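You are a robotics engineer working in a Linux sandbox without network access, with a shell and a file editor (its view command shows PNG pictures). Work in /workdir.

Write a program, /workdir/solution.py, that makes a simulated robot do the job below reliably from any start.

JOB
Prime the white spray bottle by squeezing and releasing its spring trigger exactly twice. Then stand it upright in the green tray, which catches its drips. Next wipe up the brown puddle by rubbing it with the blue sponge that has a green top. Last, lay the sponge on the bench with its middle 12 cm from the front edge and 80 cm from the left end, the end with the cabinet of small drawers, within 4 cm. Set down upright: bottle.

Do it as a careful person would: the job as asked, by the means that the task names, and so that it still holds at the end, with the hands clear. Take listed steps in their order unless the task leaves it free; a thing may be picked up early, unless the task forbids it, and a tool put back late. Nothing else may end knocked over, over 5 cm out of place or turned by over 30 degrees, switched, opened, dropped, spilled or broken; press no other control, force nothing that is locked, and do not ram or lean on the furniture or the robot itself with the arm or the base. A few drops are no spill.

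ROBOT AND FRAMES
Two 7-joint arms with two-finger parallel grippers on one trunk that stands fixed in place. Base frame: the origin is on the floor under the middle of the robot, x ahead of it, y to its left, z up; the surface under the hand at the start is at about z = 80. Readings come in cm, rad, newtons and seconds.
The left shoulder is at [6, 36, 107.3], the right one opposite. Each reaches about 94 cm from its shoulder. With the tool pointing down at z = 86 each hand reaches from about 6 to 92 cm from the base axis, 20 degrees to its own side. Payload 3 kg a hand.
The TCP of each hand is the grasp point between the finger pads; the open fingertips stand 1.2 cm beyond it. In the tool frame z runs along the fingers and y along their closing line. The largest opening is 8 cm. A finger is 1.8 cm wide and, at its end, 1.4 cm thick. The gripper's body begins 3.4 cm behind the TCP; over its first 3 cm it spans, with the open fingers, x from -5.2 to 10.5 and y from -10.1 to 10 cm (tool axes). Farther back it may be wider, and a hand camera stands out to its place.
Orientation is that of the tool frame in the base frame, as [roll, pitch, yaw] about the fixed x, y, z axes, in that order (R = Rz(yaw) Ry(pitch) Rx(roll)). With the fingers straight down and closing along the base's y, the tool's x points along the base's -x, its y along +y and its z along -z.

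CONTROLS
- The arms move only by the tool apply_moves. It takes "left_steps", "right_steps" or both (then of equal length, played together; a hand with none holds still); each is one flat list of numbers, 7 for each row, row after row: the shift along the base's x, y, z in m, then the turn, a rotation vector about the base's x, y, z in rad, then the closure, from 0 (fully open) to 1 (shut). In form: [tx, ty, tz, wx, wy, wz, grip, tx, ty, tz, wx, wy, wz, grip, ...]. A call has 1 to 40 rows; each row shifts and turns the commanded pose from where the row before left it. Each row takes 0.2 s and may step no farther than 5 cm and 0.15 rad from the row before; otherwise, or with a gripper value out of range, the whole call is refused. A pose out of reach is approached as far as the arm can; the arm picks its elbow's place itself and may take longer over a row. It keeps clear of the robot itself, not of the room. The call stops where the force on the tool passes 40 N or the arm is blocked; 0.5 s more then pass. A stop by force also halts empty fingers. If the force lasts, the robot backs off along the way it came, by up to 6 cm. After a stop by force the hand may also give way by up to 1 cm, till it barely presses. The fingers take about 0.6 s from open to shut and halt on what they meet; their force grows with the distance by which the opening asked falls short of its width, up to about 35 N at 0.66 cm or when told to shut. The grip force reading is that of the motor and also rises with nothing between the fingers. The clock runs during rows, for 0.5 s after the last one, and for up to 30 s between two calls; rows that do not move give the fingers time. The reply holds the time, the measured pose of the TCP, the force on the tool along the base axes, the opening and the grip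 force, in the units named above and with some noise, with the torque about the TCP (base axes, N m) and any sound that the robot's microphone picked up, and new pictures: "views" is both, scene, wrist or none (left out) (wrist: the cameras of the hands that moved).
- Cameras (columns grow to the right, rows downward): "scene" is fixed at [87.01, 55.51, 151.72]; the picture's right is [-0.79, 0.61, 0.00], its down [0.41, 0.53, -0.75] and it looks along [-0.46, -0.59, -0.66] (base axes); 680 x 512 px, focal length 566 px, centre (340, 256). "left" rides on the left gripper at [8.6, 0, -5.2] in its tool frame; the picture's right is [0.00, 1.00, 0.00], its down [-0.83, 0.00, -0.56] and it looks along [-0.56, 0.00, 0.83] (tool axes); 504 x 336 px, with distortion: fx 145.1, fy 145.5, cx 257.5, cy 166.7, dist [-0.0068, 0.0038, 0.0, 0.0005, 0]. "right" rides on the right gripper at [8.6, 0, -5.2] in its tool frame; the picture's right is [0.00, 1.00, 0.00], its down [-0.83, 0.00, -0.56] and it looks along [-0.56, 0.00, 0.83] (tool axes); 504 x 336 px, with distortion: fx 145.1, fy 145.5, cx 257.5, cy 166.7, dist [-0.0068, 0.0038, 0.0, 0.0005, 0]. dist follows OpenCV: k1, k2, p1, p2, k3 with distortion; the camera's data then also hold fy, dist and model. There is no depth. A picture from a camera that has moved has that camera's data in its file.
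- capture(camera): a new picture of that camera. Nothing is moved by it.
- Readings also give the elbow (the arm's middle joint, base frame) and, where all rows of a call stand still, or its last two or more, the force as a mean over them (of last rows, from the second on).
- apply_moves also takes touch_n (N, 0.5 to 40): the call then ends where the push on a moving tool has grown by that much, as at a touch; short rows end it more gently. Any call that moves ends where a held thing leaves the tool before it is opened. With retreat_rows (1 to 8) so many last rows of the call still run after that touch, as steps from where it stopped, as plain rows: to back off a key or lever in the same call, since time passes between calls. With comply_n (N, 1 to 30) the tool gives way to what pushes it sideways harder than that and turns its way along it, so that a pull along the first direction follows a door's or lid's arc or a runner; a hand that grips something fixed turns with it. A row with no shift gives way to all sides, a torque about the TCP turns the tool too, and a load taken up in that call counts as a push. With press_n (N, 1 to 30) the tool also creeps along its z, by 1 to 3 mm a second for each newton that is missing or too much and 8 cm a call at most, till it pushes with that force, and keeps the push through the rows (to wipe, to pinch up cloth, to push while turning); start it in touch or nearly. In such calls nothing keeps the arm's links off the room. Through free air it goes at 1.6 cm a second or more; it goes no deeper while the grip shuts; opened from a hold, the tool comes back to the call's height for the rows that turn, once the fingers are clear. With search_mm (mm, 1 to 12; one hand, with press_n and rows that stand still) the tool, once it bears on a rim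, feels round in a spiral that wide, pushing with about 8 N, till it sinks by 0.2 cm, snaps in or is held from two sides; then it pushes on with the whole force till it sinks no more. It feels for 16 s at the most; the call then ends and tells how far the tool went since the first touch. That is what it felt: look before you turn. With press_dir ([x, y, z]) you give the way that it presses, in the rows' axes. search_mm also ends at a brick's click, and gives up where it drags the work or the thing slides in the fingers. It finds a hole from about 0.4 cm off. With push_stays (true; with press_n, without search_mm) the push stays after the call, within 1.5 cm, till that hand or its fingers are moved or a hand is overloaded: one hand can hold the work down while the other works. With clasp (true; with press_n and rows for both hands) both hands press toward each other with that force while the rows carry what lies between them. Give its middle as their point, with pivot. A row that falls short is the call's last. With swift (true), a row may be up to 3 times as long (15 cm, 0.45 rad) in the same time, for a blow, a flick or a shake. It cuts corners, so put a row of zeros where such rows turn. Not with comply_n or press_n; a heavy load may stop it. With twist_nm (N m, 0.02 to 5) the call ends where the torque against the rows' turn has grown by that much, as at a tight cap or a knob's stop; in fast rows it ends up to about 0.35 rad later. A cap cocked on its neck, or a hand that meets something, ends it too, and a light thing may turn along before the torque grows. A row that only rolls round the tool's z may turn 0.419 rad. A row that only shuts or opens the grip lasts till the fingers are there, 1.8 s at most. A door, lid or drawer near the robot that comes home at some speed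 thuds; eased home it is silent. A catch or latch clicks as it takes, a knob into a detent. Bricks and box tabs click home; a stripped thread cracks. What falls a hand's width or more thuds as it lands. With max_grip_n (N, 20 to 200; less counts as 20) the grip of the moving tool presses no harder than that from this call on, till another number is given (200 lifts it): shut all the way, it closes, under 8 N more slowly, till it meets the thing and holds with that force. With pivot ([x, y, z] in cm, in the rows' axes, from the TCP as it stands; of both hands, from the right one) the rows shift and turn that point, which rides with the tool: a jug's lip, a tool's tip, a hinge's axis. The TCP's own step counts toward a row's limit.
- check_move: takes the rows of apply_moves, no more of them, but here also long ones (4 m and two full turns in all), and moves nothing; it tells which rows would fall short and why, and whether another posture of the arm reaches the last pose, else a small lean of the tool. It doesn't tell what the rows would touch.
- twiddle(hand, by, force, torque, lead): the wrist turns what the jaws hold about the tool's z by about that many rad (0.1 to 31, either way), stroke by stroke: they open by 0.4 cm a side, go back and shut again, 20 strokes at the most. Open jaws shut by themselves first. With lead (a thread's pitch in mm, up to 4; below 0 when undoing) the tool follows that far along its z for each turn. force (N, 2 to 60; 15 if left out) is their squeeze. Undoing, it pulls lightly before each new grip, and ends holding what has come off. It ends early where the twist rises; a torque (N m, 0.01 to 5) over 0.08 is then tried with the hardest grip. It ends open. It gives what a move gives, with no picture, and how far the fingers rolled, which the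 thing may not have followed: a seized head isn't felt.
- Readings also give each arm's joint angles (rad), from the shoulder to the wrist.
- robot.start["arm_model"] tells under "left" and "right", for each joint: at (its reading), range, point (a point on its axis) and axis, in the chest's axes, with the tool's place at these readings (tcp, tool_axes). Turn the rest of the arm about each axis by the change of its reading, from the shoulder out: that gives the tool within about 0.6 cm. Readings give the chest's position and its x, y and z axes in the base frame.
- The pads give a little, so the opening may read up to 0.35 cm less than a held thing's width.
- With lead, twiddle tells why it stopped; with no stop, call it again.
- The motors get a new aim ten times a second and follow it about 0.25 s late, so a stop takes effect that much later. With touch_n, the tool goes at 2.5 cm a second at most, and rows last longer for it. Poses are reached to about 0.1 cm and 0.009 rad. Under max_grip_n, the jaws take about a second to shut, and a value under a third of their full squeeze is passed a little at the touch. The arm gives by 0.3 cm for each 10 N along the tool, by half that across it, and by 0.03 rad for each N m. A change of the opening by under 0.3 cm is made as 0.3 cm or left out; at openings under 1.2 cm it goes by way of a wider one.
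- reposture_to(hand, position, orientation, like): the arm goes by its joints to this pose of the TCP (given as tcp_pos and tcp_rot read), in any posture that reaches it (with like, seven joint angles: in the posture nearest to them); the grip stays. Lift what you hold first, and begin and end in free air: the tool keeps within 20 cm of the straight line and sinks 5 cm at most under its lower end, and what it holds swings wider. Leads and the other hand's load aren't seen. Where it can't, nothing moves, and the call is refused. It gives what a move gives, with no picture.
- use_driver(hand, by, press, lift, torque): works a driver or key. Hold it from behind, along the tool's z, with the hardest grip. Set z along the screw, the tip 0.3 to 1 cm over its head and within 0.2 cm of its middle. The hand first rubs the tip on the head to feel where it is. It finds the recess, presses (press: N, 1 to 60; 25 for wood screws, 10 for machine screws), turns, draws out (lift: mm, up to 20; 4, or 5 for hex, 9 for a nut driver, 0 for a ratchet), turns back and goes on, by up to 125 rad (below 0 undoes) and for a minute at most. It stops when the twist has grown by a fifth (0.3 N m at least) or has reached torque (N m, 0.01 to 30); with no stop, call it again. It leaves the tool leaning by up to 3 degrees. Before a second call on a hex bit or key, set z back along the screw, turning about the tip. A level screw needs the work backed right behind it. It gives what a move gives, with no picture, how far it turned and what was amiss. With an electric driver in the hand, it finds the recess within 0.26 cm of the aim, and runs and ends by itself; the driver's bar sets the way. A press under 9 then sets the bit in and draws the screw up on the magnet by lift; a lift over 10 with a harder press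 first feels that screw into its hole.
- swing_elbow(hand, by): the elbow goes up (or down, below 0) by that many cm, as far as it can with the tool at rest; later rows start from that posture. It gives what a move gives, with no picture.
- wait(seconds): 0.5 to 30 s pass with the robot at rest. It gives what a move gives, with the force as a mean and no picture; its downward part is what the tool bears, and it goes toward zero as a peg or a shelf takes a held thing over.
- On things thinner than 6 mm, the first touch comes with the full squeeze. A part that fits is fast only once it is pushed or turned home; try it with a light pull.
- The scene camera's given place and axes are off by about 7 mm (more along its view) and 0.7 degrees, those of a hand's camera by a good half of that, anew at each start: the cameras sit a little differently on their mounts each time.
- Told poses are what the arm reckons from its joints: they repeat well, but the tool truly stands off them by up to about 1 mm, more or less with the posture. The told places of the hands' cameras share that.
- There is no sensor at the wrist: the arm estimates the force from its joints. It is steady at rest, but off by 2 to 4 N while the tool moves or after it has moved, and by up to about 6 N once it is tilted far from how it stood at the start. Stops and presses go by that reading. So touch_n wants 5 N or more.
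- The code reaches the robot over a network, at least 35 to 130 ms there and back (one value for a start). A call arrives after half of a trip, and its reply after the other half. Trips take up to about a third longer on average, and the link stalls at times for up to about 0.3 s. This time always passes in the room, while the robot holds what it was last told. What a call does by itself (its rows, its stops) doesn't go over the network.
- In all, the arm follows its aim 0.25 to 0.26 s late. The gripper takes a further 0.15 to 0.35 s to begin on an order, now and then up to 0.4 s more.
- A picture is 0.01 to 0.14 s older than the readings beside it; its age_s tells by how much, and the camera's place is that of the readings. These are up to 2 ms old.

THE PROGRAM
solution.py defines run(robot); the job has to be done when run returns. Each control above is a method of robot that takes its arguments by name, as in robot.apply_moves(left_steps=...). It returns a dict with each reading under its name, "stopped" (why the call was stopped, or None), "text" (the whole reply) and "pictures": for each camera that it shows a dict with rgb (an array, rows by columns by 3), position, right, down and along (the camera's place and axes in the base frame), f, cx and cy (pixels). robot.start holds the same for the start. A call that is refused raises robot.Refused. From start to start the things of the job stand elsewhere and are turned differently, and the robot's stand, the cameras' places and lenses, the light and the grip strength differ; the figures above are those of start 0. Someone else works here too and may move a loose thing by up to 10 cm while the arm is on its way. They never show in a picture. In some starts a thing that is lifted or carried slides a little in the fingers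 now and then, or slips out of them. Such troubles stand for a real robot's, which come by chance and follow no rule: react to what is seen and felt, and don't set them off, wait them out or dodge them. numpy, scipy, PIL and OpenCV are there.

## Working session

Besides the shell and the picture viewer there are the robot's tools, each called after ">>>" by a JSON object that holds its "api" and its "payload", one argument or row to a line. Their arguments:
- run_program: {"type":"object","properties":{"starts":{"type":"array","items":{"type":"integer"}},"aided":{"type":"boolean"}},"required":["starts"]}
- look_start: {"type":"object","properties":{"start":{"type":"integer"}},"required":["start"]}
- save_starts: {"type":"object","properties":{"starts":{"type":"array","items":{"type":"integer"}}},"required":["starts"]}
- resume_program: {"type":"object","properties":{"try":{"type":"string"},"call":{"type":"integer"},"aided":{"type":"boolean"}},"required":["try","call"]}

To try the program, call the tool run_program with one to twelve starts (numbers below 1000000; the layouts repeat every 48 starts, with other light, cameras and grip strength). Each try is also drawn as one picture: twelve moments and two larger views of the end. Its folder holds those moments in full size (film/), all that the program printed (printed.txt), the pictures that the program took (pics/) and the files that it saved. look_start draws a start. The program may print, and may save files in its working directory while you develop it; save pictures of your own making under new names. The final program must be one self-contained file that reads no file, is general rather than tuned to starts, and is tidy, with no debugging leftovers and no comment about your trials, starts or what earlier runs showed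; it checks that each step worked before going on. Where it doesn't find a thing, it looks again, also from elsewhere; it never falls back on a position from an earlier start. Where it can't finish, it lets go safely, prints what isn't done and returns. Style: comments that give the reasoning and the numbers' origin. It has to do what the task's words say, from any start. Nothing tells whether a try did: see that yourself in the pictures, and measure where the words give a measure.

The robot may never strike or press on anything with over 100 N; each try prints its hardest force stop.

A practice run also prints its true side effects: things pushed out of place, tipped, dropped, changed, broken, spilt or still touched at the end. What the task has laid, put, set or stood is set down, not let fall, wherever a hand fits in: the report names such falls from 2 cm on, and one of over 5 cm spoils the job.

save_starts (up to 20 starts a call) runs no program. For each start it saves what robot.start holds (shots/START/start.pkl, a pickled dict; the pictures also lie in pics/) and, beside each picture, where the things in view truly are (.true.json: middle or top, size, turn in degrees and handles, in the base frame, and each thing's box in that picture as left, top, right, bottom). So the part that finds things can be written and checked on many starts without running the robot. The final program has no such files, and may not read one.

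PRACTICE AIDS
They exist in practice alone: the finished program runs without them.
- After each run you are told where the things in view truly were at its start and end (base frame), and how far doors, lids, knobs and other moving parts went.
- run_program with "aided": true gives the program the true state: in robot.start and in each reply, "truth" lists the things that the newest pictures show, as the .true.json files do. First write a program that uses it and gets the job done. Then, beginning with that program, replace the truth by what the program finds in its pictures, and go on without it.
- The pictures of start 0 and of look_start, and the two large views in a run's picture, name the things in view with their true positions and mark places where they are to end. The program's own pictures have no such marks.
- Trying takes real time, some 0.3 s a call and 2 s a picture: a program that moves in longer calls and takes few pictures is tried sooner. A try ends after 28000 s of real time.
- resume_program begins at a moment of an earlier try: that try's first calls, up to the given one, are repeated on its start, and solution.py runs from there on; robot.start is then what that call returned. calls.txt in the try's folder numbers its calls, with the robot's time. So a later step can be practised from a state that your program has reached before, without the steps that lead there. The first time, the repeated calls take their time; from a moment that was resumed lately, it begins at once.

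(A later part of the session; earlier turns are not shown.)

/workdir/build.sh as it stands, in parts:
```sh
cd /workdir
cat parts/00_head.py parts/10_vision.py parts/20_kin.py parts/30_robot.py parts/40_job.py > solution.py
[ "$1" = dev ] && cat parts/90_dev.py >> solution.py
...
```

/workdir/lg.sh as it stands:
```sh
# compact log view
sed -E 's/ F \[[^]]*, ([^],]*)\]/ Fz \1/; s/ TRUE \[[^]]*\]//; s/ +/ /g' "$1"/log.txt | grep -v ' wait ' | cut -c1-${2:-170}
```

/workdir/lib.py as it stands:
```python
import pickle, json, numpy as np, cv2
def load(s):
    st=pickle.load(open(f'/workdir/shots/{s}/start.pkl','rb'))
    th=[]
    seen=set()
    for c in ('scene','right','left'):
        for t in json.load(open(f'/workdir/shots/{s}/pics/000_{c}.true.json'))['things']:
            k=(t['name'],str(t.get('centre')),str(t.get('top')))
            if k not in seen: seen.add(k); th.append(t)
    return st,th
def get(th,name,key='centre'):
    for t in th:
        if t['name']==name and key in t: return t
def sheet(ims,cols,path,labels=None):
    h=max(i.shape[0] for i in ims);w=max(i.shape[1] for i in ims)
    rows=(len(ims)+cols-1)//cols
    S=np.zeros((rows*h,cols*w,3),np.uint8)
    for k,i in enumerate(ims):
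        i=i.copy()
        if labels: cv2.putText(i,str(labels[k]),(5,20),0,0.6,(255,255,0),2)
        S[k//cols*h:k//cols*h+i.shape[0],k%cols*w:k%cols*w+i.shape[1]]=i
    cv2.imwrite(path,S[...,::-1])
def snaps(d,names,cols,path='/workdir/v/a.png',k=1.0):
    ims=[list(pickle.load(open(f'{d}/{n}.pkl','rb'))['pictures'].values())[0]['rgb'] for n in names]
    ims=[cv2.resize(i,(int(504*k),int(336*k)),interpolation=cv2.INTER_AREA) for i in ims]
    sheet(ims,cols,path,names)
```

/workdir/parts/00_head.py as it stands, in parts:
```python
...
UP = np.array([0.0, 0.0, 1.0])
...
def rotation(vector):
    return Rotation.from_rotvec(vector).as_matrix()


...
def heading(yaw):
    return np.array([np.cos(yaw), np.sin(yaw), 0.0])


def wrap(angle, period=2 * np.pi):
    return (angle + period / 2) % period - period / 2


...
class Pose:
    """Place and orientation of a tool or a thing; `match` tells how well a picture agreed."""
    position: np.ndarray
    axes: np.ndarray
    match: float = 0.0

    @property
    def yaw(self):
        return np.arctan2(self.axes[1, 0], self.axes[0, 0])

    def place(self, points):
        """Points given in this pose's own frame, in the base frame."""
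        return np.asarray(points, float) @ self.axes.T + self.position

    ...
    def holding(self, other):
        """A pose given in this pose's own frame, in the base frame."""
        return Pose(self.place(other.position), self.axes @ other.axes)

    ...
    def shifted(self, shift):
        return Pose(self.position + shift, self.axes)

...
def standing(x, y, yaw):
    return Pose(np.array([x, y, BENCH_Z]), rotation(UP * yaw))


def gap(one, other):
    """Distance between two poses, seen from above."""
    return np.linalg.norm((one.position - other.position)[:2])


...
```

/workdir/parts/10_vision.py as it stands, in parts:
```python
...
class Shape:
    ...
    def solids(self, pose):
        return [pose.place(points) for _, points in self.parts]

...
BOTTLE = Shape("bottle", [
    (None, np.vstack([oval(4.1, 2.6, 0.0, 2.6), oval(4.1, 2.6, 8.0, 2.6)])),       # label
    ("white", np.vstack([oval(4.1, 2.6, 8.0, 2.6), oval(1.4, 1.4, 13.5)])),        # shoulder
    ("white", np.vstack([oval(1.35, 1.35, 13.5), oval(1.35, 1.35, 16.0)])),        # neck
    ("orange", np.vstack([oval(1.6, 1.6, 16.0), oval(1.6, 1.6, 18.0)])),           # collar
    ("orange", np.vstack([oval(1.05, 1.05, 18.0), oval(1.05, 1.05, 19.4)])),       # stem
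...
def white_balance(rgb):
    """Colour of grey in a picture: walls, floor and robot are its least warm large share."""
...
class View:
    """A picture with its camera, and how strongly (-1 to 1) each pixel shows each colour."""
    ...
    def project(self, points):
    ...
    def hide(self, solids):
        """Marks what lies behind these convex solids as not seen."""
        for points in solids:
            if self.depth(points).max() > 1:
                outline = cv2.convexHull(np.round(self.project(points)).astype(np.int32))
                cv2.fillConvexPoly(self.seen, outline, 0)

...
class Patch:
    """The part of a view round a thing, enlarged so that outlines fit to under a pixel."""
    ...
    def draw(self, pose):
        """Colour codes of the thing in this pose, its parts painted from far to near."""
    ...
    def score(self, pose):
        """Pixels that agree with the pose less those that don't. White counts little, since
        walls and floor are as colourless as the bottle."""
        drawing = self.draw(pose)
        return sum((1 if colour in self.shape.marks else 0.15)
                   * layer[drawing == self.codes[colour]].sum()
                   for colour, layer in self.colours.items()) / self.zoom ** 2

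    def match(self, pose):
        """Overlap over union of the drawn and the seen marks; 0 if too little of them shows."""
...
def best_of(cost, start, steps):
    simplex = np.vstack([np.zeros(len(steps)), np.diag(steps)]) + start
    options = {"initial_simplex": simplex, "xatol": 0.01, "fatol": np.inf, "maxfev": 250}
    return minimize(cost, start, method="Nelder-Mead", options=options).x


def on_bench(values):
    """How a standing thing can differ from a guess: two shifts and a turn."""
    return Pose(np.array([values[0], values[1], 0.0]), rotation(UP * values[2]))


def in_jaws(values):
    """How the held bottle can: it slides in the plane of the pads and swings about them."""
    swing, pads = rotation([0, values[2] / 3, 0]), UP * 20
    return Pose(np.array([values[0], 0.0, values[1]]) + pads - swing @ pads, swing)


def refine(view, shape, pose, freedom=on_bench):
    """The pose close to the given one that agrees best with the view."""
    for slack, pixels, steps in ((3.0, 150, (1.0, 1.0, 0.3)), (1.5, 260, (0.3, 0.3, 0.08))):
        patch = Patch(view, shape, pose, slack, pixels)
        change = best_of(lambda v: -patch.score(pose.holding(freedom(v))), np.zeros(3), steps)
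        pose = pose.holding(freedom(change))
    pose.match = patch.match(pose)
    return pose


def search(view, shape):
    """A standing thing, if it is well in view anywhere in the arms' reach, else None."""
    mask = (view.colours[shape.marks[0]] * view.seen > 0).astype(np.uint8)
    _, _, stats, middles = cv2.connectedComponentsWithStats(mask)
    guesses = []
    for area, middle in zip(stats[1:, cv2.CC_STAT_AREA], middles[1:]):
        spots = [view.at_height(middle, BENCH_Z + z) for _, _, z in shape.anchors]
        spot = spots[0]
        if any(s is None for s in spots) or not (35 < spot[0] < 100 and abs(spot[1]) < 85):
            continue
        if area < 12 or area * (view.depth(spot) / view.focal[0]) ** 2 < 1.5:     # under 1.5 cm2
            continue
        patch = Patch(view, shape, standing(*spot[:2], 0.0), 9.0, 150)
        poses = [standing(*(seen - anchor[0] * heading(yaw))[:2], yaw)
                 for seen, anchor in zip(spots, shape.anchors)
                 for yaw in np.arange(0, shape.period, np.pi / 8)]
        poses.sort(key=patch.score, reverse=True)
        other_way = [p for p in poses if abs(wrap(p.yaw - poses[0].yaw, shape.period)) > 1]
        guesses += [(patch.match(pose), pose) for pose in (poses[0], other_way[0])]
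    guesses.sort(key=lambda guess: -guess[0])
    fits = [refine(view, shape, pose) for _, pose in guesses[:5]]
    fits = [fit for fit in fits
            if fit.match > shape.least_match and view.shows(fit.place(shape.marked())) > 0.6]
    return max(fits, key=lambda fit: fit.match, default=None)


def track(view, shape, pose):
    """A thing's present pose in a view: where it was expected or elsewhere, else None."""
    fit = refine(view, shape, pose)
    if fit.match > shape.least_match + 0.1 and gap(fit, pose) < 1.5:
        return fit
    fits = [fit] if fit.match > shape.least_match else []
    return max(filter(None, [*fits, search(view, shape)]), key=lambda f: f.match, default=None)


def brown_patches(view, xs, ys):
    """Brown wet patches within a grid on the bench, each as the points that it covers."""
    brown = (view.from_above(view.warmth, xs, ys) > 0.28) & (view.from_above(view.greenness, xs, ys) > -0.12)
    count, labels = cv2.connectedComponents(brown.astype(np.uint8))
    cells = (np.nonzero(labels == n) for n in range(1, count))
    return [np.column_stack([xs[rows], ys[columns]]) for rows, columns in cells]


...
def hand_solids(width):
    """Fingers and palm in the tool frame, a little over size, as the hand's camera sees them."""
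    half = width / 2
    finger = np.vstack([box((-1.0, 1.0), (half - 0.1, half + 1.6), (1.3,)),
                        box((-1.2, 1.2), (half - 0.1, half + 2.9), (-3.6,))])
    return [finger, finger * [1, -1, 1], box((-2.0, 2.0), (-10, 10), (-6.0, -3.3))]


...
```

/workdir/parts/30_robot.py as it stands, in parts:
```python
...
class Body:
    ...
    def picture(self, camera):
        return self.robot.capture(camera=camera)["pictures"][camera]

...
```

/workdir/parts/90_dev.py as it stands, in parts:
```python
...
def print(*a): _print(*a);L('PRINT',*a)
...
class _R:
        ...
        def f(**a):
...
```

```bash
cd /workdir && echo == 21; sh lg.sh runs/012_start21 150 | sed -n 5,62p; echo == 7; sh lg.sh runs/012_start7 150 | sed -n 5,22p
```

```text
== 21
7 10.0 prime/find/travel repos r [65.01, -21.95, 119.98] Fz -0.3 w 8.01 g 0.0 
 search 8 bottle [ 80.29 -19.52 80. ] yaw 106 tilt 0 m 0.63 0 ERR [-0.15 -0.01 0.05] -1
 search 9 tray [ 68.61 -25.2 80. ] yaw 86 tilt 0 m 0.98 None ERR [-0.39 -0. 0. ] -0
10 13.2 find/take_turn/travel repos r [41.93, -58.06, 119.97] Fz 0.7 w 8.01 g 0.1 
11 15.8 restage/find/travel repos l [60.03, 20.14, 120.0] Fz 1.2 w 8.01 g 0.1 
 search 12 sponge [77. 20.07 80. ] yaw 90 tilt 0 m 0.92 83.2 ERR [-0. 0.07 0. ] 
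13 20.9 pick_bottle/take_turn/travel repos l [42.09, 57.95, 120.03] Fz 1.3 w 8.01 g 0.2 
14 24.3 restage/pick_bottle/travel repos r [66.51, -22.55, 119.97] Fz 0.0 w 8.01 g 0.0 
15 26.2 restage/pick_bottle/move apply r [75.51, -20.95, 110.53] Fz 1.1 w 8.01 g 0.1 
 track 16 bottle [ 80.4 -19.64 80. ] yaw 107 tilt 0 m 0.74 0 ERR [-0.05 -0.13 0.05] -0
17 27.6 restage/pick_bottle/move apply r [76.52, -20.78, 105.44] Fz 0.2 w 8.01 g 0.1 
 track 18 bottle [ 80.54 -19.6 80. ] yaw 108 tilt 0 m 0.90 0 ERR [ 0.09 -0.09 0.05] 1
19 29.0 restage/pick_bottle/move apply r [80.56, -19.58, 105.56] Fz 1.5 w 8.01 g 0.0 
20 31.9 restage/pick_bottle/feel apply r [80.66, -19.59, 100.54] Fz 0.3 w 8.01 g 0.1 
21 34.0 restage/pick_bottle/grip apply r [80.66, -19.61, 100.54] Fz 0.3 w 2.38 g 33.7 
23 36.2 restage/carry_bottle/move apply r [80.49, -19.63, 101.92] Fz -6.6 w 2.38 g 34.0 
 refine 24 bottle [ 80.54 -19.68 81.5 ] yaw 108 tilt 0 m 0.85 0 ERR [ 0.08 -0.27 0.15] -0
25 37.9 restage/carry_bottle/move apply r [80.41, -19.51, 101.93] Fz -5.2 w 2.38 g 33.8 
 refine 26 bottle [ 80.51 -19.67 81.51] yaw 125 tilt 0 m 0.88 0 ERR [ 0.22 -0.27 0.16] 0
27 39.5 restage/carry_bottle/move apply r [80.28, -19.55, 101.9] Fz -5.7 w 2.38 g 34.2 
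 refine 28 bottle [ 79.89 -19.16 81.27] yaw 143 tilt 2 m 0.87 1 ERR [-0.19 0.15 -0.08] -0
29 41.3 restage/set_bottle_down/feel apply r [80.28, -19.52, 100.58] Fz -3.9 w 2.38 g 33.4 stopped in row 5 (right hand): the force on the tool change
30 42.3 restage/set_bottle_down/feel apply r [80.3, -19.52, 100.58] Fz -2.7 w 2.38 g 33.8 stopped in row 2 (right hand): the force on the tool changed
31 44.1 set_bottle_down/let_go/grip apply r [80.22, -19.53, 100.54] Fz 0.6 w 8.01 g 0.1 
33 46.7 set_bottle_down/let_go/move apply r [80.25, -19.51, 105.55] Fz -0.5 w 8.01 g 0.1 
34 49.0 travel/rise/move apply r [66.35, -22.58, 119.97] Fz -0.7 w 8.01 g 0.1 
35 50.6 prime/find/travel repos r [65.05, -21.99, 120.04] Fz -0.6 w 8.01 g 0.1 
 search 36 bottle [ 79.89 -19.17 80. ] yaw 145 tilt 0 m 0.70 0 ERR [-0.09 0.04 0.05] 2
37 55.2 prime/pump/travel repos r [69.41, -31.56, 120.02] Fz 4.5 w 8.01 g 0.2 
38 57.7 prime/pump/move apply r [69.42, -31.56, 98.11] Fz 5.2 w 8.01 g 0.1 
 track 39 bottle [ 78.94 -20.23 80. ] yaw 65 tilt 0 m 0.63 0 ERR [-1.04 -1.02 0.05] -78
PRINT prime: the bottle has been moved
40 59.6 recover/rise/move apply r [69.42, -31.51, 106.05] Fz 2.7 w 8.01 g 0.1 
41 61.5 recover/rise/move apply r [69.39, -31.57, 120.01] Fz 3.6 w 8.01 g 0.2 
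42 65.4 prime/find/travel repos r [64.97, -21.98, 119.99] Fz 1.0 w 8.01 g 0.1 
 search 43 bottle [ 79.85 -19.21 80. ] yaw 145 tilt 0 m 0.71 0 ERR [-0.13 0. 0.05] 2
44 69.9 prime/pump/travel repos r [69.3, -31.55, 120.02] Fz 1.3 w 8.01 g 0.0 
45 72.5 prime/pump/move apply r [69.29, -31.47, 98.17] Fz 5.2 w 8.01 g 0.0 
 track 46 bottle [ 79.02 -20.07 80. ] yaw 64 tilt 0 m 0.66 0 ERR [-0.96 -0.85 0.05] -79
PRINT prime: the bottle has been moved
47 74.4 recover/rise/move apply r [69.29, -31.46, 105.99] Fz 3.4 w 8.01 g 0.2 
48 76.3 recover/rise/move apply r [69.26, -31.45, 120.03] Fz 3.0 w 8.01 g 0.0 
49 80.2 prime/find/travel repos r [64.98, -21.98, 119.94] Fz 0.3 w 8.01 g 0.0 
 search 50 bottle [ 79.89 -19.19 80. ] yaw 144 tilt 0 m 0.72 0 ERR [-0.09 0.02 0.05] 1
51 85.1 prime/pump/travel repos r [69.28, -31.4, 120.0] Fz 4.6 w 8.01 g 0.0 
52 87.7 prime/pump/move apply r [69.19, -31.49, 98.21] Fz 5.1 w 8.01 g 0.0 
 track 53 bottle [ 79.15 -20.04 80. ] yaw 63 tilt 0 m 0.66 0 ERR [-0.83 -0.83 0.05] -80
PRINT prime: the bottle has been moved
54 89.5 recover/rise/move apply r [69.18, -31.4, 105.98] Fz 3.7 w 8.01 g 0.0 
55 91.5 recover/rise/move apply r [69.18, -31.52, 119.99] Fz 1.9 w 8.01 g 0.0 
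56 95.3 prime/find/travel repos r [65.06, -21.99, 120.03] Fz -0.5 w 8.01 g 0.0 
 search 57 bottle [ 79.85 -19.17 80. ] yaw 145 tilt 0 m 0.72 0 ERR [-0.13 0.05 0.05] 2
58 100.3 prime/pump/travel repos r [69.27, -31.48, 120.05] Fz 3.3 w 8.01 g 0.1 
59 102.8 prime/pump/move apply r [69.24, -31.43, 98.12] Fz 5.2 w 8.01 g 0.1 
 track 60 bottle [ 78.97 -20.16 80. ] yaw 64 tilt 0 m 0.64 0 ERR [-1.01 -0.95 0.05] -79
PRINT prime: the bottle has been moved
61 104.7 recover/rise/move apply r [69.27, -31.44, 106.02] Fz 2.1 w 8.01 g 0.0 
62 106.7 recover/rise/move apply r [69.24, -31.47, 120.05] Fz 2.6 w 8.01 g 0.0 
== 7
7 11.3 prime/find/travel repos r [65.04, -22.07, 119.99] Fz -0.6 w 7.99 g 0.0 
 search 8 bottle [ 52.88 -30.38 80. ] yaw 94 tilt 0 m 0.72 0 ERR [ 0.12 -0.03 0.05] 0
9 14.9 pump/take_turn/travel repos r [42.1, -57.92, 119.96] Fz -0.4 w 7.99 g 0.1 
10 18.4 prime/pump/travel repos l [35.73, -23.83, 120.02] Fz -4.4 w 7.99 g 0.1 
11 19.8 prime/pump/move apply l [35.92, -24.73, 116.71] Fz -4.2 w 7.99 g 0.0 
12 20.6 prime/pump/move apply l [35.92, -24.74, 116.61] Fz -3.9 w 7.99 g 0.0 
PRINT prime: the left hand can't reach its place
13 21.7 recover/rise/move apply l [35.76, -23.86, 119.98] Fz -3.7 w 7.99 g 0.1 
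14 25.3 find/take_turn/travel repos l [41.96, 58.01, 120.02] Fz -1.7 w 7.99 g 0.0 
15 27.9 prime/find/travel repos r [64.99, -22.12, 120.02] Fz 0.1 w 7.99 g 0.0 
 search 16 bottle [ 52.89 -30.35 80. ] yaw 94 tilt 0 m 0.71 0 ERR [ 0.14 -0. 0.05] -0
17 31.0 pump/take_turn/travel repos r [41.94, -58.16, 120.02] Fz -1.2 w 7.99 g 0.1 
18 35.3 prime/pump/travel repos l [35.92, -23.86, 119.99] Fz -3.1 w 7.99 g 0.1 
19 37.2 prime/pump/move apply l [35.92, -24.85, 116.61] Fz -4.2 w 7.99 g 0.0 
20 38.0 prime/pump/move apply l [35.93, -24.85, 116.61] Fz -4.4 w 7.99 g 0.0 
PRINT prime: the left hand can't reach its place
21 39.2 recover/rise/move apply l [35.81, -23.84, 120.03] Fz -4.0 w 7.99 g 0.1 
22 42.8 find/take_turn/travel repos l [41.97, 58.0, 120.0] Fz -0.4 w 7.99 g 0.1 
```

```bash
cd /workdir && echo == 16; sh lg.sh runs/012_start16 150 | grep -A45 -m1 'stand_in_tray/find'; echo == 9; sh lg.sh runs/012_start9 170 | grep -A42 -m1 'stand_in_tray/find'
```

```text
== 16
43 65.5 stand_in_tray/find/travel repos r [65.07, -21.92, 120.01] Fz -0.1 w 8.01 g 0.1 
 search 44 bottle None 0
45 68.2 stand_in_tray/find/travel repos r [56.03, -41.98, 120.0] Fz 0.3 w 8.01 g 0.1 
 search 46 bottle None 0
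47 72.4 stand_in_tray/find/travel repos r [56.0, 0.05, 119.99] Fz 0.8 w 8.01 g 0.0 
 search 48 bottle None 0
49 75.9 find/take_turn/travel repos r [42.05, -58.01, 119.98] Fz 0.5 w 8.01 g 0.1 
50 77.8 stand_in_tray/find/travel repos l [60.07, 20.06, 119.95] Fz -0.6 w 8.01 g 0.0 
 search 51 bottle [80.45 -6.58 80. ] yaw -0 tilt 0 m 0.60 0 ERR [-0.1 -0.36 0.05] -1
52 80.8 find/take_turn/travel repos l [42.02, 58.0, 119.98] Fz 0.6 w 8.01 g 0.1 
53 83.3 stand_in_tray/find/travel repos r [64.96, -22.09, 119.96] Fz 0.1 w 8.01 g 0.0 
 search 54 tray [ 71.52 -22.15 80. ] yaw 130 tilt 0 m 0.99 None ERR [-0.58 -0.15 0. ] -0
55 91.8 stand_in_tray/pick_bottle/travel repos r [69.58, -10.29, 120.02] Fz 1.1 w 8.01 g 0.1 
56 93.6 stand_in_tray/pick_bottle/move apply r [77.02, -11.57, 109.87] Fz 0.7 w 8.01 g 0.1 
 track 57 bottle [80.46 -6.11 80. ] yaw 2 tilt 0 m 0.74 0 ERR [-0.09 0.11 0.05] 1
58 95.1 stand_in_tray/pick_bottle/move apply r [78.88, -10.13, 105.18] Fz -0.1 w 8.01 g 0.0 
 track 59 bottle [80.4 -6.13 80. ] yaw 1 tilt 0 m 0.80 0 ERR [-0.15 0.09 0.05] 0
60 96.5 stand_in_tray/pick_bottle/move apply r [78.66, -6.23, 105.21] Fz 0.4 w 8.01 g 0.1 
61 99.5 stand_in_tray/pick_bottle/feel apply r [80.41, -6.14, 100.52] Fz 0.1 w 8.01 g 0.1 
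62 101.3 stand_in_tray/pick_bottle/grip apply r [80.41, -6.15, 100.52] Fz 0.3 w 2.41 g 33.5 
64 103.8 stand_in_tray/carry_bottle/move apply r [80.35, -6.04, 104.29] Fz -5.6 w 2.41 g 32.7 
 refine 65 bottle [77.83 -6.17 84.74] yaw 1 tilt 6 m 0.78 0 ERR [-2.62 -0.05 0.99] 0
66 106.3 stand_in_tray/carry_bottle/move apply r [76.22, -14.24, 103.45] Fz -4.7 w 2.38 g 32.4 
 refine 67 bottle [ 74.33 -13.53 84.15] yaw -23 tilt 5 m 0.86 6 ERR [-2.89 1.24 1.1 ] -0
68 108.9 stand_in_tray/carry_bottle/move apply r [71.75, -22.45, 103.22] Fz -3.2 w 2.38 g 32.5 
 refine 69 bottle [ 71.18 -21.59 83.94] yaw -49 tilt 2 m 0.84 11 ERR [-1.97 2.27 0.89] 0
 track 70 tray None None
PRINT stand_in_tray: the tray is not where it was
71 111.1 _run_code/recover/feel apply r [71.81, -22.44, 101.73] Fz -3.7 w 2.38 g 32.7 stopped in row 5 (right hand): the force on the tool changed by 
72 112.3 _run_code/recover/feel apply r [71.79, -22.46, 101.71] Fz -2.2 w 2.38 g 33.3 stopped in row 3 (right hand): the force on the tool changed by 
73 114.1 recover/let_go/grip apply r [71.81, -22.42, 101.77] Fz 3.0 w 7.95 g 0.0 
75 116.9 recover/let_go/move apply r [71.79, -22.47, 106.68] Fz 1.9 w 7.95 g 0.0 
76 118.9 recover/rise/move apply r [71.47, -22.6, 120.01] Fz 1.0 w 7.95 g 0.0 
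77 122.4 stand_in_tray/find/travel repos r [65.01, -22.05, 119.93] Fz 1.6 w 7.95 g 0.0 
 search 78 bottle None 101
79 125.1 stand_in_tray/find/travel repos r [55.95, -42.04, 120.03] Fz 0.8 w 7.95 g 0.1 
 search 80 bottle None 101
81 129.0 stand_in_tray/find/travel repos r [55.98, -0.02, 119.96] Fz 0.0 w 7.95 g 0.1 
 search 82 bottle None 101
83 132.6 find/take_turn/travel repos r [42.02, -58.01, 119.96] Fz 1.1 w 7.95 g 0.0 
84 134.4 stand_in_tray/find/travel repos l [59.98, 19.82, 119.99] Fz -0.5 w 8.01 g 0.1 
 search 85 bottle None 101
86 137.0 stand_in_tray/find/travel repos l [55.97, -0.02, 119.96] Fz 0.3 w 8.01 g 0.0 
 search 87 bottle [44.23 -5.64 80. ] yaw -33 tilt 0 m 0.59 101 ERR [-10.44 7.55 9.45] 75
88 140.5 find/take_turn/travel repos l [41.97, 58.05, 119.97] Fz -1.2 w 8.01 g 0.1 
89 142.3 stand_in_tray/find/travel repos r [65.03, -21.85, 120.05] Fz 2.0 w 7.95 g 0.0 
== 9
37 54.4 stand_in_tray/find/travel repos r [65.02, -22.03, 120.02] Fz -0.9 w 7.97 g 0.1 
 search 38 bottle [ 70.27 -14.3 80. ] yaw 58 tilt 0 m 0.66 0 ERR [-0.01 -0.37 0.05] -2
 search 39 tray [ 66.63 -45.29 80. ] yaw -138 tilt 0 m 0.96 None ERR [-0.17 -0.39 0. ] -1
40 58.1 stand_in_tray/pick_bottle/travel repos r [64.76, -16.15, 120.0] Fz -0.3 w 7.97 g 0.2 
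41 60.0 stand_in_tray/pick_bottle/move apply r [65.97, -11.66, 110.46] Fz 0.3 w 7.97 g 0.1 
 track 42 bottle [ 70.15 -14.1 80. ] yaw 59 tilt 0 m 0.75 0 ERR [-0.13 -0.16 0.05] -1
43 61.4 stand_in_tray/pick_bottle/move apply r [66.79, -12.02, 105.54] Fz -0.4 w 7.97 g 0.0 
 track 44 bottle [ 70.15 -14.09 80. ] yaw 59 tilt 0 m 0.75 0 ERR [-0.12 -0.15 0.05] -1
45 62.8 stand_in_tray/pick_bottle/move apply r [70.14, -14.16, 105.46] Fz -0.3 w 7.97 g 0.1 
46 65.8 stand_in_tray/pick_bottle/feel apply r [70.13, -14.02, 100.5] Fz 0.9 w 7.97 g 0.0 
47 68.0 stand_in_tray/pick_bottle/grip apply r [70.11, -14.05, 100.47] Fz 0.5 w 2.39 g 30.9 
49 70.7 stand_in_tray/carry_bottle/move apply r [70.16, -14.04, 104.26] Fz -0.4 w 2.45 g 0.0 stopped in row 5 (right hand): the force on the tool passed its limit at 40 N
PRINT stand_in_tray: the right hand was stopped in row 5 (right hand): the force on the tool passed its limit at 40 N (the readings are from after the stop); the commande
50 72.8 recover/let_go/grip apply r [70.14, -14.05, 104.08] Fz -0.4 w 7.99 g 0.0 
52 75.5 recover/let_go/move apply r [70.09, -14.01, 109.1] Fz -0.9 w 7.99 g 0.2 
53 77.3 recover/rise/move apply r [64.68, -15.87, 119.96] Fz -0.1 w 7.99 g 0.1 
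54 79.4 stand_in_tray/find/travel repos r [64.99, -22.05, 120.01] Fz 0.3 w 7.99 g 0.0 
 search 55 bottle [ 70.26 -14.47 80. ] yaw 58 tilt 0 m 0.64 0 ERR [ 0.09 -0.34 0.05] -2
 search 56 tray [ 66.58 -45.24 80. ] yaw -138 tilt 0 m 0.97 None ERR [-0.22 -0.34 0. ] -1
57 83.0 stand_in_tray/pick_bottle/travel repos r [64.81, -16.33, 119.96] Fz -0.2 w 7.99 g 0.1 
58 85.0 stand_in_tray/pick_bottle/move apply r [65.97, -11.77, 110.56] Fz 0.6 w 7.99 g 0.0 
 track 59 bottle [ 70.15 -14.35 80. ] yaw 59 tilt 0 m 0.74 0 ERR [-0.03 -0.21 0.05] -1
60 86.6 stand_in_tray/pick_bottle/move apply r [66.76, -12.3, 105.48] Fz 0.0 w 7.99 g 0.0 
 track 61 bottle [ 70.18 -14.24 80. ] yaw 59 tilt 0 m 0.78 0 ERR [ 0.01 -0.1 0.05] -1
62 88.0 stand_in_tray/pick_bottle/move apply r [70.13, -14.31, 105.47] Fz -0.5 w 7.99 g 0.0 
63 91.1 stand_in_tray/pick_bottle/feel apply r [70.25, -14.2, 100.56] Fz 0.6 w 7.99 g 0.0 
64 92.9 stand_in_tray/pick_bottle/grip apply r [70.24, -14.19, 100.57] Fz 0.7 w 2.39 g 30.8 
66 95.4 stand_in_tray/carry_bottle/move apply r [70.19, -14.27, 104.29] Fz -6.1 w 2.39 g 31.2 
 refine 67 bottle [ 69.78 -14.81 84.35] yaw 59 tilt 2 m 0.00 0 ERR [-0.38 -0.58 0.6 ] -0
68 97.6 stand_in_tray/carry_bottle/move apply r [69.22, -22.2, 104.28] Fz -0.3 w 0.0 g 24.0 stopped in row 7 (right hand): the held thing left the tool; the commanded pos
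PRINT stand_in_tray: the right hand was stopped in row 7 (right hand): the held thing left the tool; the commanded pose is now the measured one
69 99.6 recover/let_go/grip apply r [69.2, -22.18, 104.28] Fz -0.7 w 7.99 g 0.2 
71 102.4 recover/let_go/move apply r [69.15, -22.17, 109.29] Fz -0.4 w 7.99 g 0.1 
72 104.2 recover/rise/move apply r [66.64, -22.76, 119.98] Fz -0.6 w 7.99 g 0.1 
73 106.3 stand_in_tray/find/travel repos r [65.01, -22.01, 119.96] Fz -0.1 w 7.99 g 0.1 
 search 74 bottle [ 69.53 -17.95 80. ] yaw 56 tilt 0 m 0.63 0 ERR [-0.02 -0.33 0.05] -2
 search 75 tray [ 66.6 -45.23 80. ] yaw 42 tilt 0 m 0.97 None ERR [-0.2 -0.33 0. ] -1
76 109.6 stand_in_tray/pick_bottle/travel repos r [65.62, -19.05, 119.99] Fz -0.4 w 7.99 g 0.1 
77 111.4 stand_in_tray/pick_bottle/move apply r [65.41, -15.12, 110.5] Fz 0.6 w 7.99 g 0.0 
 track 78 bottle [ 69.4 -17.75 80. ] yaw 56 tilt 0 m 0.74 0 ERR [-0.15 -0.13 0.05] -2
79 112.8 stand_in_tray/pick_bottle/move apply r [66.09, -15.57, 105.46] Fz 0.2 w 7.99 g 0.1 
 track 80 bottle [ 69.42 -17.76 80. ] yaw 56 tilt 0 m 0.79 0 ERR [-0.13 -0.14 0.05] -2
81 114.3 stand_in_tray/pick_bottle/move apply r [69.42, -17.72, 105.51] Fz -0.9 w 7.99 g 0.0 
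```

```bash
cd /workdir && cat > show.py <<'E'
import pickle,sys,numpy as np
np.set_printoptions(precision=2,suppress=True,linewidth=200)
exec(''.join(open(f'/workdir/parts/{n}.py').read() for n in('00_head','10_vision')))
from lib import *
def things(d):
    T=d['truth'] or []
    return T.get('things',T) if isinstance(T,dict) else T
def toolof(d,c=None):
    c=c or d['cam'];s=d['state'];return Pose(np.array(s[c+'_tcp_pos']),Rotation.from_euler('xyz',s[c+'_tcp_rot']).as_matrix())
def view(d):
    v=View(d['pic'],d['grey'],d['mount'] if d['mount'] is not None else np.zeros(4))
    if d['cam']!='scene': v.hide(toolof(d).place(s) for s in hand_solids(d['state'][d['cam']+'_gripper_width']))
    return v
def tb(d):
    t=get(things(d),'bench cleaner bottle')
    if not t: return None
    a=np.radians(t['yaw']+180);c=np.array(t['centre'])-.85*heading(a);c[2]-=11.2
    return Pose(c,rotation(UP*a))
def pk(a):
    import glob
    r,n=a.split(':');return pickle.load(open(glob.glob(f'/workdir/runs/{r}')[0]+f'/p{int(n):03d}.pkl','rb'))
def drawn(d,poses=(),dim=True):
    v=view(d);im=d['pic']['rgb'].copy()
    if dim: im[v.seen==0]=im[v.seen==0]//2+np.array([0,0,60],np.uint8)
    for sh,p in poses:
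        for s in sh.solids(p): cv2.polylines(im,[cv2.convexHull(np.round(v.project(s)).astype(np.int32))],True,(255,0,255),1)
    return im
if __name__=='__main__':
    ims=[]
    for a in sys.argv[1:]:
        d=pk(a);b=tb(d);ims.append(drawn(d,[(BOTTLE,b)] if b and '-n' not in sys.argv else []))
    sheet(ims,3,'/workdir/v/a.png',sys.argv[1:])
E
sh lg.sh runs/012_start26 150 | grep -A10 -m1 'stand_in_tray/find'; sh lg.sh runs/012_start13 150 | grep -B8 -A3 -m1 'PRINT';  sh lg.sh runs/012_start13 150 | grep wet | head -5; tail -1 runs/012_start13/log.txt; sh lg.sh runs/012_start9 150 | grep refine | tail -5
```

```text
43 65.6 stand_in_tray/find/travel repos r [65.04, -22.07, 119.96] Fz -0.5 w 7.99 g 0.1 
 search 44 bottle None 0
45 69.0 stand_in_tray/find/travel repos r [55.99, -41.98, 119.97] Fz 0.5 w 7.99 g 0.0 
 search 46 bottle None 0
47 72.8 stand_in_tray/find/travel repos r [55.98, -0.03, 119.98] Fz -0.1 w 7.99 g 0.1 
 search 48 bottle [ 53.77 -19.56 80. ] yaw 83 tilt 0 m 0.68 0 ERR [-0.11 -0.22 0.05] 1
49 75.3 stand_in_tray/find/travel repos r [65.01, -21.99, 120.03] Fz -1.1 w 7.99 g 0.1 
 search 50 tray [ 67.36 -29.75 80. ] yaw 112 tilt 0 m 0.98 None ERR [-0.24 -0.15 0. ] -0
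51 78.8 stand_in_tray/pick_bottle/travel repos r [53.77, -19.54, 120.03] Fz 1.1 w 7.99 g 0.0 
52 80.6 stand_in_tray/pick_bottle/move apply r [48.81, -18.95, 110.51] Fz 0.6 w 7.99 g 0.1 
 track 53 bottle None 0
58 82.0 stand_in_tray/pick_bottle/grip apply r [79.16, 7.0, 100.53] Fz 2.3 w 2.38 g 40.1 
60 84.4 stand_in_tray/carry_bottle/move apply r [79.12, 7.0, 104.22] Fz -4.1 w 2.38 g 40.2 
 refine 61 bottle [79.11 6.59 83.42] yaw 77 tilt 2 m 0.75 0 ERR [-0.09 -0.59 -0.23] -0
62 87.7 stand_in_tray/carry_bottle/move apply r [73.03, -6.48, 104.7] Fz -5.4 w 2.38 g 39.7 
 refine 63 bottle [73.4 -6.05 83.97] yaw 55 tilt 1 m 0.75 2 ERR [ 0.08 0.04 -0.18] -0
64 90.9 stand_in_tray/carry_bottle/move apply r [67.05, -19.54, 104.57] Fz -5.0 w 2.38 g 39.8 
 refine 65 bottle [ 69.67 -17.79 84.82] yaw 32 tilt 12 m 0.88 2 ERR [2.29 1.46 0.77] 0
 track 66 tray None None
PRINT stand_in_tray: the tray is not where it was
67 93.9 _run_code/recover/feel apply r [67.0, -19.54, 101.04] Fz -2.3 w 2.38 g 40.2 stopped in row 8 (right hand): the force on the tool changed by as
68 94.9 _run_code/recover/feel apply r [67.0, -19.53, 101.04] Fz -3.1 w 2.38 g 40.2 stopped in row 2 (right hand): the force on the tool changed by as
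69 96.7 recover/let_go/grip apply r [67.04, -19.53, 101.05] Fz 1.1 w 8.0 g 0.0 
 wet 108 None
 wet 120 None
 wet 133 None
 wet 146 None
 wet 159 None
mounts {'right': array([ 0.41, -0.34,  0.31, -0.01]), 'left': array([ 0.68, -0.18,  0.38, -0.01])} corner (array([ 55.  , 110.15,  80.  ]), np.float64(0.0)) clicks 2 strokes 2 puddle (array([61.5,  5.5]), array([69.75, 14.25])) cpu 15.213927052999999
 refine 33 bottle [ 70.28 -14.09 80. ] yaw 58 tilt 0 m 0.85 0 ERR [ 0.01 -0.15 0.05] -2
 refine 67 bottle [ 69.78 -14.81 84.35] yaw 59 tilt 2 m 0.00 0 ERR [-0.38 -0.58 0.6 ] -0
 refine 86 bottle [ 69.28 -18.06 84.29] yaw 56 tilt 0 m 0.00 0 ERR [-0.26 -0.44 0.54] -1
 refine 88 bottle [ 67.72 -31.92 84.47] yaw 49 tilt 1 m 0.00 0 ERR [-0.42 -0.57 0.72] -0
 refine 90 bottle [ 66.47 -45.42 84.32] yaw 42 tilt 0 m 0.00 0 ERR [-0.2 -0.25 0.67] -0
```

```bash
cd /workdir && python3 show.py 012_start21:39 012_start16:44 012_start16:65 012_start16:70 012_start26:44 012_start26:53 012_start13:66 012_start13:108 012_start9:90
```

```text
(no output)
```

View /workdir/v/a.png

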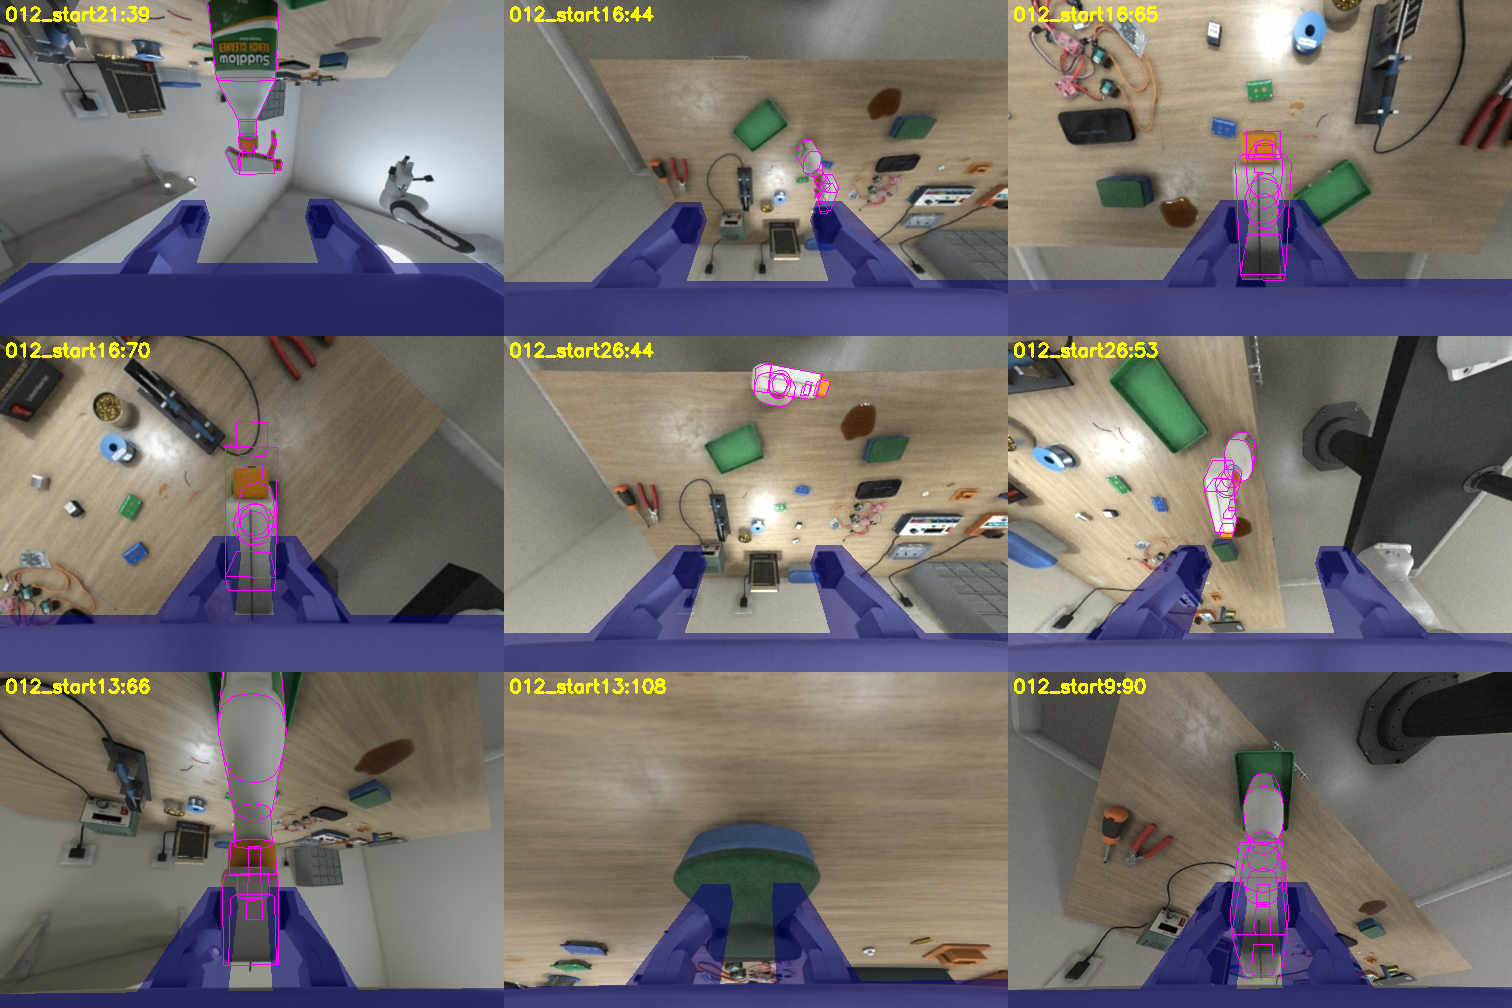

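```bash
cd /workdir && cat > t4.py <<'E'
from show import *
d=pk('012_start21:39');v=view(d);T=tb(d);f=refine(v,BOTTLE,T);P=Patch(v,BOTTLE,T,1.5,260);dr=P.draw(T)
print('21:39',f.position-T.position,np.degrees(f.yaw-T.yaw),f.match,P.colours['white'][dr==P.codes['white']].mean(),P.colours['orange'][dr==P.codes['orange']].mean())
for a in '011_start3:52 011_start3:54 011_start3:56 012_start16:65 012_start13:61 012_start13:63 012_start13:65 012_start9:67 012_start9:86 012_start9:88 012_start9:90 012_start21:24 012_start21:26'.split():
    d=pk(a);v=view(d);T=tb(d);P=Patch(v,BOTTLE,T,2.5,260)
    ss=np.arange(-2.5,1.6,.25);out=[]
    for col in('orange','white'):
        sc=[P.colours[col][P.draw(T.shifted(UP*s))==P.codes[col]].sum()/P.zoom**2 for s in ss]
        out.append((col,ss[np.argmax(sc)],int(max(sc)),int(sc[10]),int(sc[6]),int(sc[14])))
    print(a,'hang',(T.position-toolof(d).position)[2].round(2),out)
E
python3 t4.py
```

```text
21:39 [ 0.11 -0.08  0.  ] 5.773165958726193 0.6139808227652336 0.8701671 0.24031782
011_start3:52 hang -20.51 [('orange', np.float64(0.0), 2286, 2286, 1069, 1361), ('white', np.float64(0.25), 3114, 2796, 1012, 2838)]
011_start3:54 hang -20.48 [('orange', np.float64(0.25), 2201, 2148, 1013, 1340), ('white', np.float64(0.5), 2955, 2657, 1252, 2607)]
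011_start3:56 hang -20.51 [('orange', np.float64(0.25), 2008, 1823, 858, 1279), ('white', np.float64(0.5), 3403, 2900, 1176, 2977)]
012_start16:65 hang -20.49 [('orange', np.float64(1.25), 589, 492, 426, 579), ('white', np.float64(0.5), 3565, 3510, 2898, 3494)]
012_start13:61 hang -20.52 [('orange', np.float64(-0.25), 813, 733, -417, -767), ('white', np.float64(0.0), 10549, 10549, 8721, 8869)]
012_start13:63 hang -20.5 [('orange', np.float64(-0.25), 786, 673, -300, -828), ('white', np.float64(-0.25), 10445, 10425, 8998, 8815)]
012_start13:65 hang -20.47 [('orange', np.float64(-0.25), 774, 672, -269, -875), ('white', np.float64(-0.25), 10644, 10617, 9076, 9188)]
012_start9:67 hang -20.49 [('orange', np.float64(-1.5), 0, 0, 0, 0), ('white', np.float64(0.5), 7167, 7047, 6489, 7040)]
012_start9:86 hang -20.46 [('orange', np.float64(-0.25), 0, 0, -1, -5), ('white', np.float64(0.5), 7223, 7022, 6428, 7103)]
012_start9:88 hang -20.51 [('orange', np.float64(-1.75), 0, 0, 0, -19), ('white', np.float64(0.5), 7478, 7121, 6478, 7355)]
012_start9:90 hang -20.56 [('orange', np.float64(-1.75), 0, 0, 0, 0), ('white', np.float64(0.5), 7288, 7043, 6411, 7202)]
012_start21:24 hang -20.52 [('orange', np.float64(0.25), 1284, 1125, 554, 847), ('white', np.float64(0.5), 2594, 2180, 932, 2255)]
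012_start21:26 hang -20.53 [('orange', np.float64(0.25), 1470, 1339, 703, 856), ('white', np.float64(0.25), 2545, 2364, 1225, 2044)]
```

```bash
cd /workdir && python3 - <<'E'
p='parts/00_head.py';s=open(p).read()
s=s.replace('''    """Place and orientation of a tool or a thing; `match` tells how well a picture agreed."""
    position: np.ndarray
    axes: np.ndarray
    match: float = 0.0
''','''    """Place and orientation of a tool or a thing."""
    position: np.ndarray
    axes: np.ndarray
''')
open(p,'w').write(s)
p='parts/10_vision.py';s=open(p).read()
old=s[s.index("def on_bench(values):"):s.index("def search(view, shape):")]
new='''def on_bench(values):
    """How a standing thing can differ from a guess: two shifts and a turn."""
    return Pose(np.array([values[0], values[1], 0.0]), rotation(UP * values[2]))


@dataclass
class Fit(Pose):
    """A pose found in a picture. The match decides whether it is believed, and among
    believable ones the score, which also counts how much of the picture they explain."""
    match: float
    score: float


def refine(view, shape, pose):
    """The pose close to the given one that agrees best with the view."""
    for slack, pixels, steps in ((3.0, 150, (1.0, 1.0, 0.3)), (1.5, 260, (0.3, 0.3, 0.08))):
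        patch = Patch(view, shape, pose, slack, pixels)
        change = best_of(lambda v: -patch.score(pose.holding(on_bench(v))), np.zeros(3), steps)
        pose = pose.holding(on_bench(change))
    return Fit(pose.position, pose.axes, patch.match(pose), patch.score(pose))


def slide(view, pose):
    """How far the held bottle has slid down from this pose; after 3 cm it would be out."""
    patch = Patch(view, BOTTLE, pose, 2.5, 260)
    return max(np.arange(0, 3, 0.25), key=lambda down: patch.score(pose.shifted(-UP * down)))


'''
s=s.replace(old,new)
s=s.replace('''    return max(fits, key=lambda fit: fit.match, default=None)
''','''    return max(fits, key=lambda fit: fit.score, default=None)
''')
old=s[s.index("    fit = refine(view, shape, pose)\n    if fit.match > shape.least_match + 0.1"):s.index("def brown_patches")]
new='''    fit = refine(view, shape, pose)
    fits = [fit] if fit.match > shape.least_match else []
    if fit.match < shape.least_match + 0.1 or gap(fit, pose) > 1.5:
        fits.append(search(view, shape))
    return max(filter(None, fits), key=lambda f: f.score, default=None)


'''
s=s.replace(old,new)
open(p,'w').write(s)
E
cat > tvis.py <<'E'
from show import *
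import time
def true(th):
    b=get(th,'bench cleaner bottle');a=np.radians(b['yaw']+180);c=np.array(b['centre'])-.85*heading(a)
    t=get(th,'passed parts tray','top');sp=get(th,'sponge')
    return {'bottle':standing(*c[:2],a),'tray':t and standing(*t['top'][:2],np.radians(t['yaw'])),'sponge':standing(*sp['centre'][:2],0)}
for s in range(int(sys.argv[1]),int(sys.argv[2])):
    st,th=load(s);T=true(th);p=st['pictures']['scene'];v=View(p,white_balance(p['rgb']));o=f'{s:2} '
    for sh in (BOTTLE,):
        t=time.time();f=search(v,sh)
        if f is None: o+='      none        ';continue
        e=f.position-T[sh.name].position
        o+=f'{e[0]:5.1f}{e[1]:5.1f}{np.degrees(wrap(f.yaw-T[sh.name].yaw,sh.period)):4.0f} {f.match:.2f} '
    print(o,end='|' if s%4<3 else '\n',flush=True)
E
python3 tvis.py 0 24 > v/o1 & python3 tvis.py 24 48 > v/o2; wait; cat v/o1 v/o2
```

```text
 0   0.7  1.5   2 0.85 | 1  -0.4 -0.8   1 0.72 | 2   0.1 -0.7  -2 0.88 | 3  -0.0  0.0  -1 0.78 
 4   0.1 -1.5  -1 0.82 | 5   0.2 -0.6   2 0.83 | 6   0.0  0.1   5 0.77 | 7   2.1  2.5  -3 0.84 
 8  -0.5 -0.4   1 0.81 | 9  -0.2  0.6   2 0.68 |10   0.4  0.3   1 0.77 |11   0.6 -0.3   3 0.81 
12   1.7 -0.2  -1 0.76 |13  -0.9 -0.7   1 0.93 |14  -2.8  2.1  -2 0.76 |15  -0.7  0.6   2 0.88 
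16  -1.1 -2.7  -4 0.83 |17  -0.4 -0.3   3 0.86 |18  -0.5  0.9   1 0.79 |19  -0.9  2.4   2 0.89 
20  -2.3  0.3  -1 0.84 |21   0.4 -0.6  -1 0.85 |22   0.9  1.0  -2 0.82 |23  -1.1 -0.4  -2 0.88 
24  -0.6  0.3   1 0.86 |25   0.5  0.0   0 0.90 |26   0.2 -1.0   4 0.76 |27  -1.7  0.3  -2 0.62 
28   0.3 -1.4  -4 0.56 |29  -1.0  2.5  -4 0.75 |30   0.8 -0.1   4 0.79 |31  -2.3  1.3   1 0.62 
32   1.0  0.6  -0 0.77 |33  -2.2 -1.0   2 0.82 |34  -0.9 -1.2   0 0.87 |35   1.9  2.2   3 0.86 
36       none        |37   1.0  1.1  -2 0.86 |38  -0.8  0.1   2 0.81 |39   1.1 -1.3   1 0.82 
40   0.6  0.3   0 0.76 |41  -0.1  0.8   1 0.88 |42  -1.3 -0.0   2 0.78 |43  -0.6 -0.5   1 0.82 
44  -0.6 -1.0  -0 0.56 |45  -1.7  0.7  -3 0.73 |46  -2.8  0.0  -1 0.83 |47  -0.7 -0.8   1 0.67 
```

```bash
cd /workdir && cat > solution.py <<'E'
def run(robot):
    r=robot.check_move(left_steps=[0,-.05,-.22,0,0,0,0, .16,0,0,0,0,0,0]);print({k:v for k,v in r.items() if k not in('pictures','truth')})
    r=robot.check_move(left_steps=[.1,.2,0,0,0,0,0, .1,0,0,0,0,0,0]);print({k:v for k,v in r.items() if k not in('pictures','truth')})
    r=robot.check_move(right_steps=[.1,0,0,0,0,0,0, .5,0,0,0,0,0,0]);print(r['text'])
E
```

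```text
(no output)
```

>>> {"api": "resume_program", "payload": {
  "try": "012_start7",
  "call": 10
}}

```text
start 7: the program ran to its end; ended at 19 s after 3 calls; force stops 0; side effects: sponge was laid on the spill, not wiped over it; picture: runs/013_start7/film.png
truly, at the start (base frame, cm): bench cleaner bottle trigger middle [52.5, -26.4, 98.0], turned to -0.0 degrees (shut 0.0, open 20.0); bench cleaner bottle middle [52.7, -29.5, 91.2], turned -86.0 degrees; passed parts tray top [65.6, -16.9, 80.3], turned -97.0 degrees; sponge middle [67.0, 15.0, 81.6]; workbench front strip top [62.5, 15.0, 80.0], turned -90.0 degrees; power bank middle [81.1, 18.7, 80.7], turned -85.0 degrees; passed parts tray middle [65.6, -16.9, 81.1], turned -97.0 degrees; cable tie middle [81.6, 6.5, 80.2], turned 91.0 degrees; small nylon gear middle [83.0, 37.0, 80.4], turned -90.0 degrees; big speed controller middle [88.5, 22.9, 80.5], turned -63.0 degrees; number two micro servo middle [88.5, 14.8, 80.6], turned -39.0 degrees; brass standoff middle [79.7, 43.3, 80.2], turned -50.0 degrees; servo lead middle [86.7, 8.7, 80.3]; soldering iron middle [92.3, -38.0, 84.0], turned -90.0 degrees; signal lead middle [92.7, 21.7, 80.3]
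truly, at the end (base frame, cm): bench cleaner bottle trigger middle [52.5, -26.4, 98.0], turned to -0.0 degrees (shut 0.0, open 20.0); bench cleaner bottle middle [52.7, -29.5, 91.2], turned -86.0 degrees; passed parts tray top [65.6, -16.9, 80.3], turned -97.0 degrees; sponge middle [67.0, 15.0, 81.6]; workbench front strip top [62.5, 15.0, 80.0], turned -90.0 degrees
truly, parts that move: bench cleaner bottle trigger turns from 0 (shut) to 20 (open) degrees: -0 at the start, -0 to -0 on the way, -0 at the end
{'stopped': None, 'text': 'left hand would fall short: row 1, 2 (row 1: the arm would meet the other arm; short by 19.2 cm and 0.0 rad; another posture of the arm reaches the last pose)', 'left hand would fall short': 'row 1, 2 (row 1: the arm would meet the other arm; short by 19.2 cm and 0.0 rad; another posture of the arm reaches the last pose)'}
{'stopped': None, 'text': 'every row is in reach', 'every row is in reach': ''}
right hand would fall short: row 2 (row 2: the arm is stretched; short by 27.1 cm and 0.0 rad; no clear posture reaches the last pose from here)
```

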